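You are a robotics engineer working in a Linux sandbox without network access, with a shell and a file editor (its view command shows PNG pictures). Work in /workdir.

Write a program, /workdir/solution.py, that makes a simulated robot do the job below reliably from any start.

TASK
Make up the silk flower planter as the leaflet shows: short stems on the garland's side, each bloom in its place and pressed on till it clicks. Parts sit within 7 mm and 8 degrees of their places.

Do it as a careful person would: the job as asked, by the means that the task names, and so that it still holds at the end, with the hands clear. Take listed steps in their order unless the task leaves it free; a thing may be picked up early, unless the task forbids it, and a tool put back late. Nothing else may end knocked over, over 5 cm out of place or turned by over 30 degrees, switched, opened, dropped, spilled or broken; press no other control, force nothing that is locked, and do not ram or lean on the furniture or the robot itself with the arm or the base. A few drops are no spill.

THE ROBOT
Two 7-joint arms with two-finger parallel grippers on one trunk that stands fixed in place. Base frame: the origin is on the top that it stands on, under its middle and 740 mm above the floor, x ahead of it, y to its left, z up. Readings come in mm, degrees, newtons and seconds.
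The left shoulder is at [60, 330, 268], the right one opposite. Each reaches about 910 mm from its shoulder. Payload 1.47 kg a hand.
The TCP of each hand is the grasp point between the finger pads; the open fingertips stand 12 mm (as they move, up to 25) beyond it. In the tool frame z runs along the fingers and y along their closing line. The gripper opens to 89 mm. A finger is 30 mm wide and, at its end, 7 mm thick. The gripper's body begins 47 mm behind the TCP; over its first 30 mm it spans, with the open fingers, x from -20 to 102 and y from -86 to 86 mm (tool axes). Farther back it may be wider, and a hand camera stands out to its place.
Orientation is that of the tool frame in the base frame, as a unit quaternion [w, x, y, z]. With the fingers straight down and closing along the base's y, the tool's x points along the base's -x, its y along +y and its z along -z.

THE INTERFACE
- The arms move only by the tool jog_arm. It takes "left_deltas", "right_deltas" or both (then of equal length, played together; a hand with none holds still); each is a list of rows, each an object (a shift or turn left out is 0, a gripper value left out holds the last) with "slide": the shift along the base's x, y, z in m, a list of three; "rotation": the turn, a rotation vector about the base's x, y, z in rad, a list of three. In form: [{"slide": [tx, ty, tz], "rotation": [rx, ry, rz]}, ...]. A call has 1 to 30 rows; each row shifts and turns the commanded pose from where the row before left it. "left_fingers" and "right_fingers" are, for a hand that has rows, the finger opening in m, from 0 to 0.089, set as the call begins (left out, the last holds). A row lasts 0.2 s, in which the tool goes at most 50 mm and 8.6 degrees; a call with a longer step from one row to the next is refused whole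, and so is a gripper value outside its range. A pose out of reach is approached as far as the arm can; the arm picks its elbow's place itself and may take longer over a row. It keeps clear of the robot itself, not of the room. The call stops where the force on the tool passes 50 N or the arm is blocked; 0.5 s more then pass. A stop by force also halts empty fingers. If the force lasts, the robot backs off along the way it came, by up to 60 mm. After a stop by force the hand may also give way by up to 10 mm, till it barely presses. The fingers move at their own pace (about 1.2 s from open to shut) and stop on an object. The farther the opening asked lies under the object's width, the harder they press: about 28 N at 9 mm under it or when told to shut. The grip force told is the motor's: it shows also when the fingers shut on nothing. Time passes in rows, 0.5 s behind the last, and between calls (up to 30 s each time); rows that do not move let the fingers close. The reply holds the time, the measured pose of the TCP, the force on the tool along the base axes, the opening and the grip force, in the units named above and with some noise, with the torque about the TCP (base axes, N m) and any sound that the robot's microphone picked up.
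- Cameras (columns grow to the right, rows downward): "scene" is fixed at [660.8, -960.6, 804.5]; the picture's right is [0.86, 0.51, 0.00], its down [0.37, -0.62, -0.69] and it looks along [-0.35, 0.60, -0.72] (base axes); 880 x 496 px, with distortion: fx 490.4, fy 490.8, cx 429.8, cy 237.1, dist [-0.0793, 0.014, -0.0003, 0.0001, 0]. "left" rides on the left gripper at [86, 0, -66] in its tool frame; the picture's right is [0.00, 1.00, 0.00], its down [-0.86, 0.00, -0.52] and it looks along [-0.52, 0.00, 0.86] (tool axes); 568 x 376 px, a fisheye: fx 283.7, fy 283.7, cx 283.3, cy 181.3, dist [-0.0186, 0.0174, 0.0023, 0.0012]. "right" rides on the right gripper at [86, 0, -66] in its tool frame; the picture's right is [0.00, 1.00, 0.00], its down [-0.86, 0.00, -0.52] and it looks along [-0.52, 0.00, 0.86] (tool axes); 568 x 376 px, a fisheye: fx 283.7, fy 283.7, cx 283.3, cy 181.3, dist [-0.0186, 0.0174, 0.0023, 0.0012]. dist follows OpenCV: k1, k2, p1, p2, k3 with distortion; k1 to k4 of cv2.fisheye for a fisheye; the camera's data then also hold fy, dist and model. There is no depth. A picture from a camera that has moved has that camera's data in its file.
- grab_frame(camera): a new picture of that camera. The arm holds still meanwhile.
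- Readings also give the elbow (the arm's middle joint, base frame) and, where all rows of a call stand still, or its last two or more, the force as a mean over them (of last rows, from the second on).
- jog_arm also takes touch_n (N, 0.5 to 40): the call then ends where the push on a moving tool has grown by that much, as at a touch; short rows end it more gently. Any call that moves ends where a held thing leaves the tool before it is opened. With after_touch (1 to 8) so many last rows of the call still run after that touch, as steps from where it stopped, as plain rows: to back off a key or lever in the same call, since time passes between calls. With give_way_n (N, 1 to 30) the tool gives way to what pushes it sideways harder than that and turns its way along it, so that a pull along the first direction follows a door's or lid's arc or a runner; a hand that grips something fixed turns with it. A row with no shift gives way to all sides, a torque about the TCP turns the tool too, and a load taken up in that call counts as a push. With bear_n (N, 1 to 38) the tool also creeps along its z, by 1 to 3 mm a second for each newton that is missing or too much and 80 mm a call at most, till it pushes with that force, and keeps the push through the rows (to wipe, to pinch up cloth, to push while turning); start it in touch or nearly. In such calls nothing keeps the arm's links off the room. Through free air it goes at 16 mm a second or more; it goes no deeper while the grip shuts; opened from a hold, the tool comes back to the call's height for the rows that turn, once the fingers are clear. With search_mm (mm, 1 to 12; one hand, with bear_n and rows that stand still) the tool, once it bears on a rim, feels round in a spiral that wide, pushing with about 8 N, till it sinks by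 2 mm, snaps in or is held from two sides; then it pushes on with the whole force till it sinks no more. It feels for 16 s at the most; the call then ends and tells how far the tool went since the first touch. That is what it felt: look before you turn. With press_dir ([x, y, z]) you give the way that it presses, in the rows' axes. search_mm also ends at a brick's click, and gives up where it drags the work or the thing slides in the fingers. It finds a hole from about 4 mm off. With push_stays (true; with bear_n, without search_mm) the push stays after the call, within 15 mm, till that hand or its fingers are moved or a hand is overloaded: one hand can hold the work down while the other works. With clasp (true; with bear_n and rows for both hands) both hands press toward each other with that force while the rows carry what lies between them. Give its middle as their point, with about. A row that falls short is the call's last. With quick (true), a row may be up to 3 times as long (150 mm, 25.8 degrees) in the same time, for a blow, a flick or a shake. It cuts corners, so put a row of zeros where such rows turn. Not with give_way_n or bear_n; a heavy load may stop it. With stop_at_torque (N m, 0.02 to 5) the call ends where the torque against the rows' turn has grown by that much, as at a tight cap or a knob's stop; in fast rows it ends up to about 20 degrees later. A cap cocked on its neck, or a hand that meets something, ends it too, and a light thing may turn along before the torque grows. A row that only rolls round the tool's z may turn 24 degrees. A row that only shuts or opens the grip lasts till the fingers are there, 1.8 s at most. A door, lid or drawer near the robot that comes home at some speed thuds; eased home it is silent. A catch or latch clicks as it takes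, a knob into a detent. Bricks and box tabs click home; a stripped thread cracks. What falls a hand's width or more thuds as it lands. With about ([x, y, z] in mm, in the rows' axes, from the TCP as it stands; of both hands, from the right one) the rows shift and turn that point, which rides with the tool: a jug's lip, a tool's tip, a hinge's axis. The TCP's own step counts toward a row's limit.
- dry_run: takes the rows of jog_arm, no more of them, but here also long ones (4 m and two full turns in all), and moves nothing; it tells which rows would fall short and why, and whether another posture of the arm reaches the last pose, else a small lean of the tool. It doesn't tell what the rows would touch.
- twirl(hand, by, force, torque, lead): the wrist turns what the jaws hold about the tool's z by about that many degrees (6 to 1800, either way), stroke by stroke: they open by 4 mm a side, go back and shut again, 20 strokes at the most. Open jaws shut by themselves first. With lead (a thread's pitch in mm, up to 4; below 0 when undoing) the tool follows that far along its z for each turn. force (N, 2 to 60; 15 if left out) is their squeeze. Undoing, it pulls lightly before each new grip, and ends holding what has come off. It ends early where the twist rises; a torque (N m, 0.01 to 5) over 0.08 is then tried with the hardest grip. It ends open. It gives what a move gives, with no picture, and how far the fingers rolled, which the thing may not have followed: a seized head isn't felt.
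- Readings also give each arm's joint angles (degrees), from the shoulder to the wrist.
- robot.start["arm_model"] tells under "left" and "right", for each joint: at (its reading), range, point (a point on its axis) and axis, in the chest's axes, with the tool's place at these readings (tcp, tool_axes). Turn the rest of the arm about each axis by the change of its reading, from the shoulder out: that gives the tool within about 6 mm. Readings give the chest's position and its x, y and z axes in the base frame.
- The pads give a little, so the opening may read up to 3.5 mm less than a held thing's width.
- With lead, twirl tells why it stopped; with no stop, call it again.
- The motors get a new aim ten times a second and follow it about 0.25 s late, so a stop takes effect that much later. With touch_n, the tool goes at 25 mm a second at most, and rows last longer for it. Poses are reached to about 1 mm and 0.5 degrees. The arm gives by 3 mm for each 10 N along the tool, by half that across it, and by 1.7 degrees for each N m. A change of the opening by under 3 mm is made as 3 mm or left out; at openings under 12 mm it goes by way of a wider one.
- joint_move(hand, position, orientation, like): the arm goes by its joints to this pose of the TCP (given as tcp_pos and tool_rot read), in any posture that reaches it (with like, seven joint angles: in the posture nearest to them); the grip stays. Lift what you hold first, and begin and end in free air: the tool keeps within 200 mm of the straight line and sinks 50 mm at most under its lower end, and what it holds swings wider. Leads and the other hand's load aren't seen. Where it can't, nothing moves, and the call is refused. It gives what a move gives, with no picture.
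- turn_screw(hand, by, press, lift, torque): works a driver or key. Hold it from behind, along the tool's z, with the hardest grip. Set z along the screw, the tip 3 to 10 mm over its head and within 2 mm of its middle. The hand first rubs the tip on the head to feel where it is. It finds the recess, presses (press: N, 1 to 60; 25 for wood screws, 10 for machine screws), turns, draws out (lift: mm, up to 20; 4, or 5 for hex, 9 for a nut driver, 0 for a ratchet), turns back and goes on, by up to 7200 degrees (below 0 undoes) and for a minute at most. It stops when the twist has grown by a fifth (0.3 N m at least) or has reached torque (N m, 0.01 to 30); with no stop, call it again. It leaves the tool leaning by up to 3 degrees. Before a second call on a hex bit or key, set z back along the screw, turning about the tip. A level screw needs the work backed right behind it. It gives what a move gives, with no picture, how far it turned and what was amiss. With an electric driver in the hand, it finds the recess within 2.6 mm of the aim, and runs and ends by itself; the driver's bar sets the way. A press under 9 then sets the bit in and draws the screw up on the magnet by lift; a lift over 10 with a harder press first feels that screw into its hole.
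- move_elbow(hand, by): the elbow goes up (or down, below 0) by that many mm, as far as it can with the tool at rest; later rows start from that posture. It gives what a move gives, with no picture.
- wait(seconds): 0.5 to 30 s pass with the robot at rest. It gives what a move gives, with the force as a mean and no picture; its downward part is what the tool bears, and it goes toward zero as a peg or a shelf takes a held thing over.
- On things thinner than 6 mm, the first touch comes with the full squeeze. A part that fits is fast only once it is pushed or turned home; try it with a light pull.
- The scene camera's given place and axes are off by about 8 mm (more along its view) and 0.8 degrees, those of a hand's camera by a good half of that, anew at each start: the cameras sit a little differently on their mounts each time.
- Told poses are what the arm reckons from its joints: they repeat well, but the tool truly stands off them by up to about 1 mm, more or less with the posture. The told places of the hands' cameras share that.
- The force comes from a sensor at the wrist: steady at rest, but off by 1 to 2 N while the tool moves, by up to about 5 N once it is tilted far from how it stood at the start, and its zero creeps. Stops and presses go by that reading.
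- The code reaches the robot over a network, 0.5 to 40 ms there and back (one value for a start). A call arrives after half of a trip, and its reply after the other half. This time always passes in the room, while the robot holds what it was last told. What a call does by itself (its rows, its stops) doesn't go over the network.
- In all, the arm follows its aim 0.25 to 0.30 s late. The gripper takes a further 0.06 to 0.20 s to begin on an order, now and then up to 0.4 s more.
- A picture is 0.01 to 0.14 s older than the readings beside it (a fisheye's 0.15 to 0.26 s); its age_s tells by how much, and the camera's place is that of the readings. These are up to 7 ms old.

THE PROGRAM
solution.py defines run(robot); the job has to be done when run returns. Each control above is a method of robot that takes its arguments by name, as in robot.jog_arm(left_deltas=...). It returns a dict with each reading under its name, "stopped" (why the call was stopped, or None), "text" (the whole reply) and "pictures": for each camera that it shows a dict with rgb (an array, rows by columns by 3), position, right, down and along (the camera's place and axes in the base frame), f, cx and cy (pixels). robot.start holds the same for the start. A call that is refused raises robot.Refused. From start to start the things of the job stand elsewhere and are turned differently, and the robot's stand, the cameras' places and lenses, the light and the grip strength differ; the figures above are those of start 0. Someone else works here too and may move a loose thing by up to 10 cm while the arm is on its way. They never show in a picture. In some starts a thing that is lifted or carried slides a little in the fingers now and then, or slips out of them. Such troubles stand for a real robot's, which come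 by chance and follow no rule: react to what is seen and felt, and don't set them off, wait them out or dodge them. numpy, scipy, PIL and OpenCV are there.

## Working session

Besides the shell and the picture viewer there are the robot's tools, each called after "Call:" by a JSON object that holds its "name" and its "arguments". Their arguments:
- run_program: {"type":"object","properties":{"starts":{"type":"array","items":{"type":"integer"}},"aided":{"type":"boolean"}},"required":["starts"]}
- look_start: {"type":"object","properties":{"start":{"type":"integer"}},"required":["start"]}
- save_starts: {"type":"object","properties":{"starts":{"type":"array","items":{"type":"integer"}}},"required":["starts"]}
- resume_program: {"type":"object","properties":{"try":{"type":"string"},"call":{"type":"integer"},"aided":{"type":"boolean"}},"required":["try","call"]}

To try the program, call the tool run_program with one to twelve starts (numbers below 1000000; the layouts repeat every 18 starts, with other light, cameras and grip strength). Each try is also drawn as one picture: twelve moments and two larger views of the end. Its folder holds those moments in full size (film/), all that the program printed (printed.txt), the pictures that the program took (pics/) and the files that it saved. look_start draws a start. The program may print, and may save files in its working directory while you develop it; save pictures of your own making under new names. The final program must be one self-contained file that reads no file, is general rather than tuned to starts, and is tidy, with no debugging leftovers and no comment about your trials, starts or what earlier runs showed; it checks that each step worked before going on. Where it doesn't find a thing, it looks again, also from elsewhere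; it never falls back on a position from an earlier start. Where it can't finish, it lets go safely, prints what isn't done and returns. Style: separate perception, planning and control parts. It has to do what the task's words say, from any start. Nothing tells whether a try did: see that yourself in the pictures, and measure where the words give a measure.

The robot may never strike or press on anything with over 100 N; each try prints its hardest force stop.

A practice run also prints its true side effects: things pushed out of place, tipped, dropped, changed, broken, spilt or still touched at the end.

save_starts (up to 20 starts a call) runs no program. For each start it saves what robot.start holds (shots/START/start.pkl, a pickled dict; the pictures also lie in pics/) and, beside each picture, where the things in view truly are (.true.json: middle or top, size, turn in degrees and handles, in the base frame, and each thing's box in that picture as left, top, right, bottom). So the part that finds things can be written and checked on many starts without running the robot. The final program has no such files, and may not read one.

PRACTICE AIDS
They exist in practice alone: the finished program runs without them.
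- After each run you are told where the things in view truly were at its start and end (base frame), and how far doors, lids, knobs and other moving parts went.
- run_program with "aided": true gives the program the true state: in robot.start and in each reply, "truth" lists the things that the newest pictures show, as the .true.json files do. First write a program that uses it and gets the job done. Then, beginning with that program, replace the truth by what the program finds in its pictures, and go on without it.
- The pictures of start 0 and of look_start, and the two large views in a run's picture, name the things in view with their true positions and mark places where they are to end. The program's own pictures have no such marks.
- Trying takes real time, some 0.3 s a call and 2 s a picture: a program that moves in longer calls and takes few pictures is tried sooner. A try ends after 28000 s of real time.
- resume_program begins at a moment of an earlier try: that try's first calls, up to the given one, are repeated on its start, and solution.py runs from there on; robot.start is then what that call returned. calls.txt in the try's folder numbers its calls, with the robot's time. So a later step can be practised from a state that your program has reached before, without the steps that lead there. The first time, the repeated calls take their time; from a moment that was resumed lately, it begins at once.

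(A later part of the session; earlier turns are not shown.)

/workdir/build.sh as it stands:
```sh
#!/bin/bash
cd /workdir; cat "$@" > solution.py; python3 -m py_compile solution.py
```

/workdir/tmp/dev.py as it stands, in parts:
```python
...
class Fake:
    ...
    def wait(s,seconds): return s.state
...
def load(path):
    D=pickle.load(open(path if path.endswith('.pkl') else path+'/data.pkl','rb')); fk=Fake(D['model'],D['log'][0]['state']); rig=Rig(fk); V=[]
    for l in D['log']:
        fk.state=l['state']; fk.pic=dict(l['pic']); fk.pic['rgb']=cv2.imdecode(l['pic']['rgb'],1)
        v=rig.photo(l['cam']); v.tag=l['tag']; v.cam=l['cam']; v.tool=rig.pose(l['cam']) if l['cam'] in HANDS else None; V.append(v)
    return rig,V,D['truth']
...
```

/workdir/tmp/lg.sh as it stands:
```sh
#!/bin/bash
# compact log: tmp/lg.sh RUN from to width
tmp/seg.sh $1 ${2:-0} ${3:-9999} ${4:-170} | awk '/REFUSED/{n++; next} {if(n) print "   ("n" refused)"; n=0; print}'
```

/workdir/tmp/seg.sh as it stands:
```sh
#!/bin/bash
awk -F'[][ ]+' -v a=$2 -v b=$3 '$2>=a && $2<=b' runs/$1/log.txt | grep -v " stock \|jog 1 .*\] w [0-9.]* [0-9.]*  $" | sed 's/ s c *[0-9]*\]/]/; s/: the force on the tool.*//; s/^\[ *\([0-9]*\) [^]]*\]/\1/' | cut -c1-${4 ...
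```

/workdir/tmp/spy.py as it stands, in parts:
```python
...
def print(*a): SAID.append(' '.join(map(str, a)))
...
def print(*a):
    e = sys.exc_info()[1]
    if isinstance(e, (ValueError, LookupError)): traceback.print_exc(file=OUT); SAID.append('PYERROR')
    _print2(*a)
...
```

```bash
cd /workdir; cat > tmp/mp.py <<'E'
import sys,cv2,numpy as np,glob
run=sys.argv[1]; nc=int(sys.argv[2]); ims=[]
for n in sys.argv[3:]:
    f=glob.glob(f'/workdir/runs/{run}/pics/{int(n):03d}_*.png')[0]; im=cv2.imread(f); im=cv2.resize(im,(568,376)); im=np.clip(im*min(2.0,235/np.percentile(im,98)),0,255).astype(np.uint8)
    cv2.putText(im,f.split('/')[-1],(5,20),0,0.6,(0,255,255),2); ims.append(im)
while len(ims)%nc: ims.append(ims[0]*0)
cv2.imwrite('/workdir/tmp/a.png',np.vstack([np.hstack(ims[k:k+nc]) for k in range(0,len(ims),nc)]))
E
python3 tmp/mp.py 038_start106 3 488 491 495 504 507 511 546 551 557
```

```text
(no output)
```

View /workdir/tmp/a.png

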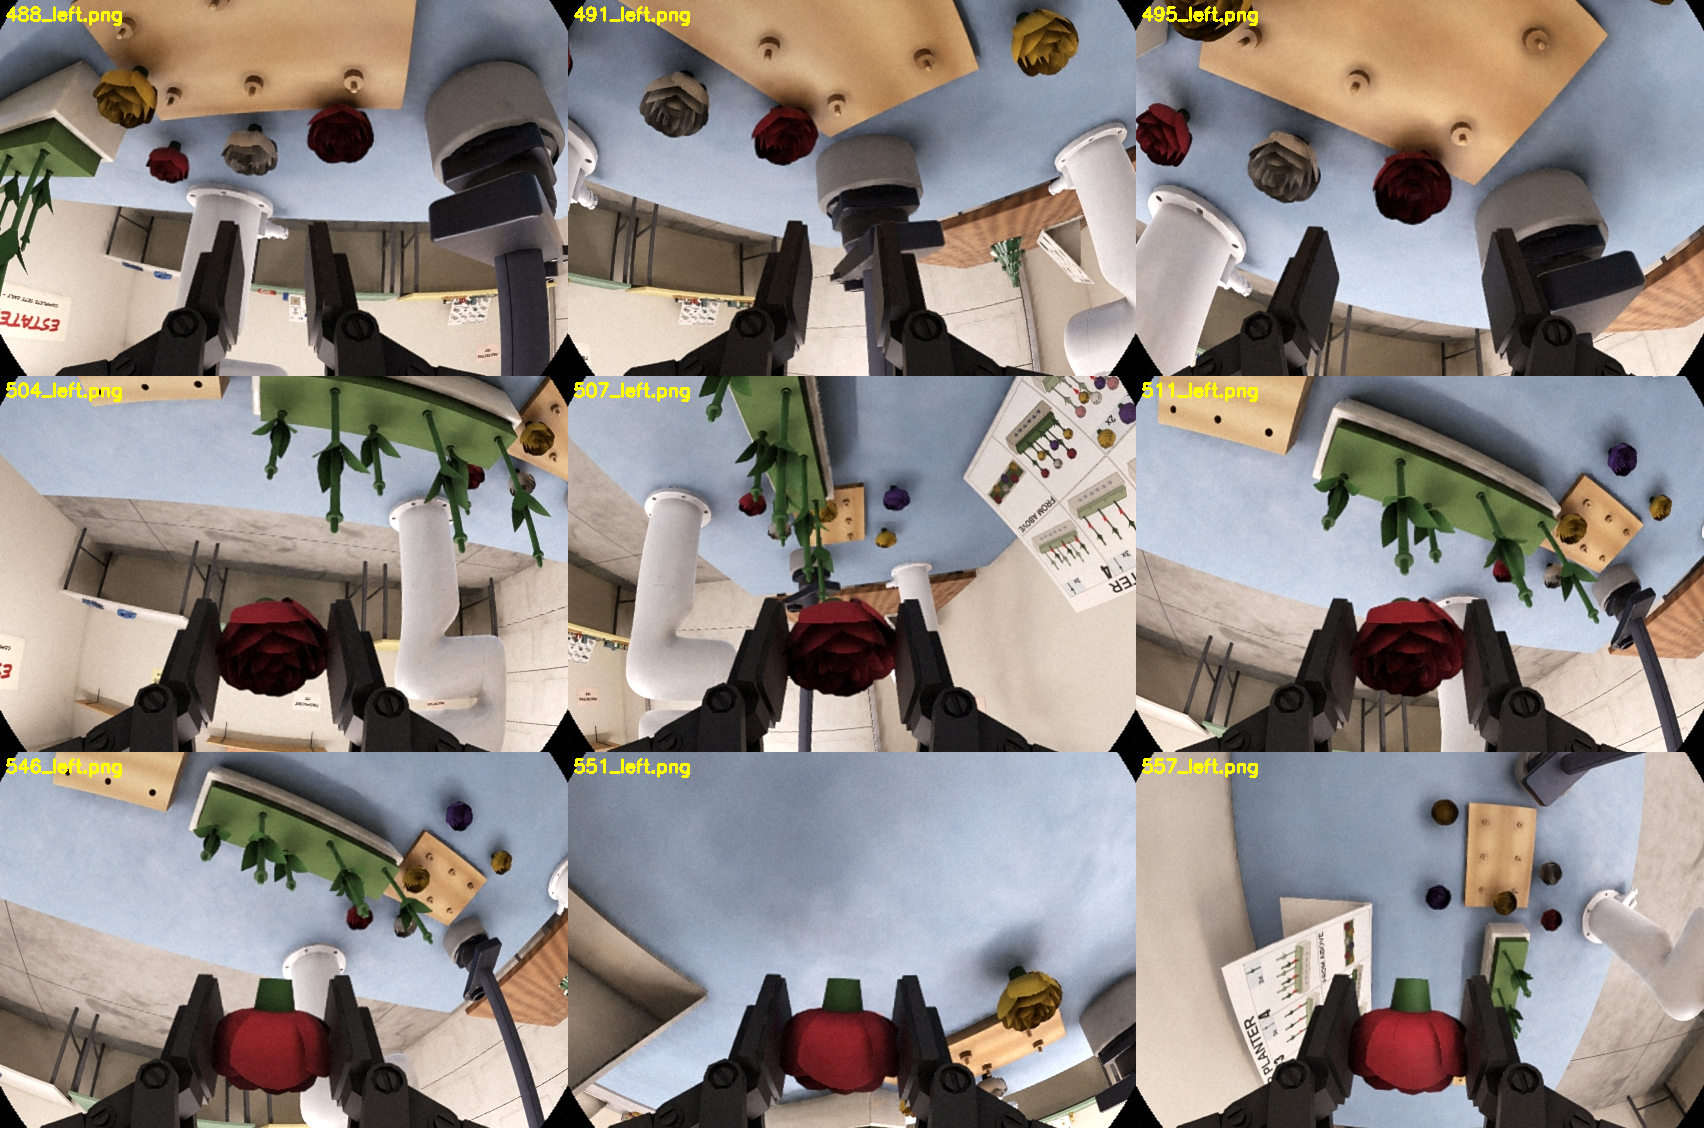

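```bash
cd /workdir; ls runs/038_start99/pics/*.png | xargs -n1 basename | sort -n | awk '{printf "%d:%s ", NR-3,$1}' | cut -c1150-1900; echo; python3 - <<'E'
import glob,json
fs=sorted(glob.glob('/workdir/runs/038_start99/pics/*.json'),key=lambda f:int(f.split('/')[-1].split('_')[0]))
for k,f in enumerate(fs[3:]):
    if 82<=k<=106: print(k+1,f.split('/')[-1],json.load(open(f))['position'])
E
```

```text
30_right.png 67:335_right.png 68:344_right.png 69:348_right.png 70:352_right.png 71:355_right.png 72:359_right.png 73:370_right.png 74:373_right.png 75:378_right.png 76:387_right.png 77:390_right.png 78:395_scene.png 79:397_scene.png 80:400_right.png 81:404_right.png 82:407_right.png 83:410_right.png 84:415_right.png 85:419_right.png 86:428_right.png 87:439_right.png 88:444_right.png 89:450_right.png 90:455_scene.png 91:457_scene.png 92:460_right.png 93:466_right.png 94:469_right.png 95:472_right.png 96:476_right.png 97:480_right.png 98:484_right.png 99:489_right.png 100:493_right.png 101:498_right.png 102:503_scene.png 103:505_scene.png 104:508_right.png 105:511_right.png 106:514_right.png 107:517_right.png 108:521_right.png 109:525_right.p

83 410_right.json [259.9, -258.4, 425.1]
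84 415_right.json [129.0, -129.0, 425.2]
85 419_right.json [649.6, -388.1, 424.7]
86 428_right.json [0.5, -128.8, 424.3]
87 439_right.json [649.6, -517.6, 424.9]
88 444_right.json [259.3, -128.6, 425.1]
89 450_right.json [-0.5, -259.2, 424.9]
90 455_scene.json [658.7, -1038.3, 676.1]
91 457_scene.json [658.7, -1038.3, 676.1]
92 460_right.json [3.9, -289.4, 909.7]
93 466_right.json [519.4, 0.8, 425.5]
94 469_right.json [389.9, -127.4, 425.3]
95 472_right.json [389.7, 0.9, 424.8]
96 476_right.json [649.6, -387.6, 424.9]
97 480_right.json [130.2, -128.9, 425.4]
98 484_right.json [390.1, -387.8, 425.2]
99 489_right.json [389.3, -258.7, 424.7]
100 493_right.json [259.8, -649.2, 424.9]
101 498_right.json [-0.6, -128.9, 424.6]
102 503_scene.json [658.7, -1038.3, 676.1]
103 505_scene.json [658.7, -1038.3, 676.1]
104 508_right.json [187.8, -186.4, 794.5]
105 511_right.json [389.6, 2.2, 425.2]
106 514_right.json [389.2, -128.0, 425.8]
107 517_right.json [129.3, -128.2, 425.6]
```

```bash
cd /workdir; sed -n 325,360p runs/038_start99/calls.txt | awk '{printf "%s %s %s | ", $1,$2,substr($4,1,5)} END{print ""}'; cp solution.py tmp/clean_bak10.py; ./build.sh src/*.py tmp/spy.py
```

```text
325 523.5 joint | 326 524.5 wait | 327 524.5 grab_ | 328 526.1 joint | 329 527.1 wait | 330 527.1 grab_ | 331 528.6 joint | 332 529.7 joint | 333 532.9 jog_a | 334 533.9 wait | 335 533.9 grab_ | 336 535.0 jog_a | 337 537.4 jog_a | 338 540.3 jog_a | 339 541.7 jog_a | 340 544.8 jog_a | 341 546.1 joint | 342 547.1 wait | 343 547.1 grab_ | 344 548.7 joint | 345 549.7 wait | 346 549.8 grab_ | 347 557.5 joint | 348 559.7 joint | 349 590.7 wait | 350 590.7 grab_ | 351 593.7 wait | 352 593.7 grab_ | 353 596.4 jog_a | 354 597.4 wait | 355 597.4 grab_ | 356 599.0 joint | 357 600.4 joint | 358 601.4 wait | 359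 601.4 grab_ | 360 604.4 joint | 
```

Call:
{"name": "run_program", "arguments": {"starts": [99,106], "aided": true}}

```text
start 99: the program ran to its end; ended at 923 s after 636 calls; force stops 0; side effects: none; picture: runs/039_start99/film.png
truly, at the start (base frame, mm): garland planter middle [278.0, -348.0, 26.0], turned 68.0 degrees; stem holder middle [475.0, -244.0, 31.0], turned -43.0 degrees; short stem middle [115.0, -69.0, 66.0], turned -43.0 degrees; long stem middle [133.0, 89.0, 11.0], turned 4.0 degrees; short stem middle [141.0, -208.0, 12.0], turned -65.0 degrees; long stem middle [298.0, 39.0, 8.0], turned -117.0 degrees; short stem middle [205.0, -154.0, 66.0], turned -43.0 degrees; long stem middle [342.0, 20.0, 11.0], turned -144.0 degrees; silk bloom middle [636.0, -368.0, 20.0], turned 147.0 degrees; silk bloom middle [393.0, -444.0, 20.0], turned -118.0 degrees; silk bloom middle [513.0, -463.0, 30.0], turned -88.0 degrees; silk bloom middle [509.0, -594.0, 20.0], turned 7.0 degrees; silk bloom middle [697.0, -493.0, 20.0], turned -160.0 degrees; silk bloom middle [670.0, -584.0, 20.0], turned -106.0 degrees; planter leaflet middle [622.0, -35.0, 133.0], turned -49.0 degrees; stem block middle [179.0, -86.0, 18.0], turned -43.0 degrees
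truly, at the end (base frame, mm): garland planter middle [279.0, -347.0, 26.0], turned 68.0 degrees; stem holder middle [278.0, -347.0, 39.0], turned -112.0 degrees; short stem middle [314.0, -299.0, 87.0], turned -107.0 degrees; long stem middle [297.0, -245.0, 115.0], turned -166.0 degrees; short stem middle [254.0, -447.0, 87.0], turned 95.0 degrees; long stem middle [235.0, -403.0, 115.0], turned -143.0 degrees; short stem middle [283.0, -377.0, 87.0], turned -124.0 degrees; long stem middle [268.0, -326.0, 115.0], turned -119.0 degrees; silk bloom middle [315.0, -295.0, 160.0], turned -153.0 degrees; silk bloom middle [239.0, -400.0, 215.0], turned -162.0 degrees; silk bloom middle [287.0, -373.0, 160.0], turned -102.0 degrees; silk bloom middle [270.0, -322.0, 215.0], turned 24.0 degrees; silk bloom middle [255.0, -453.0, 160.0], turned -63.0 degrees; silk bloom middle [302.0, -244.0, 215.0], turned 142.0 degrees
The planter is made up.

start 106: the program ran to its end; ended at 2154 s after 1385 calls; force stops 0; side effects: none; picture: runs/039_start106/film.png
truly, at the start (base frame, mm): garland planter middle [339.0, 269.0, 26.0], turned -135.0 degrees; stem holder middle [397.0, 185.0, 31.0], turned -134.0 degrees; short stem middle [278.0, 334.0, 12.0], turned 59.0 degrees; long stem middle [438.0, 553.0, 14.0], turned -122.0 degrees; short stem middle [373.0, 547.0, 9.0], turned 12.0 degrees; long stem middle [553.0, 409.0, 94.0], turned -135.0 degrees; short stem middle [529.0, 172.0, 12.0], turned 60.0 degrees; long stem middle [635.0, 329.0, 11.0], turned -170.0 degrees; silk bloom middle [216.0, 126.0, 30.0], turned -132.0 degrees; silk bloom middle [167.0, 226.0, 20.0], turned -55.0 degrees; silk bloom middle [297.0, 38.0, 20.0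], turned 66.0 degrees; silk bloom middle [114.0, 148.0, 20.0], turned 129.0 degrees; silk bloom middle [187.0, -61.0, 20.0], turned 58.0 degrees; silk bloom middle [79.0, 81.0, 20.0], turned -78.0 degrees; planter leaflet middle [618.0, 27.0, 133.0], turned -140.0 degrees; stem block middle [534.0, 435.0, 18.0], turned -135.0 degrees
truly, at the end (base frame, mm): garland planter middle [340.0, 269.0, 26.0], turned -135.0 degrees; stem holder middle [339.0, 268.0, 39.0], turned -135.0 degrees; short stem middle [403.0, 349.0, 87.0], turned -76.0 degrees; long stem middle [399.0, 301.0, 115.0], turned 5.0 degrees; short stem middle [338.0, 291.0, 87.0], turned -147.0 degrees; long stem middle [334.0, 246.0, 115.0], turned 99.0 degrees; short stem middle [286.0, 231.0, 87.0], turned -55.0 degrees; long stem middle [272.0, 185.0, 115.0], turned 146.0 degrees; silk bloom middle [402.0, 353.0, 160.0], turned 18.0 degrees; silk bloom middle [394.0, 301.0, 215.0], turned 59.0 degrees; silk bloom middle [342.0, 294.0, 160.0], turned -88.0 degrees; silk bloom middle [335.0, 241.0, 215.0], turned 159.0 degrees; silk bloom middle [283.0, 235.0, 160.0], turned 160.0 degrees; silk bloom middle [275.0, 183.0, 215.0], turned -161.0 degrees
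Trouble: the red bloom has shifted in the hand. | Trouble: not found: white. | Trouble: not found: white. | Trouble: not found: white. | Trouble: not found: white. | Trouble: not found: white. | The planter is made up.
```

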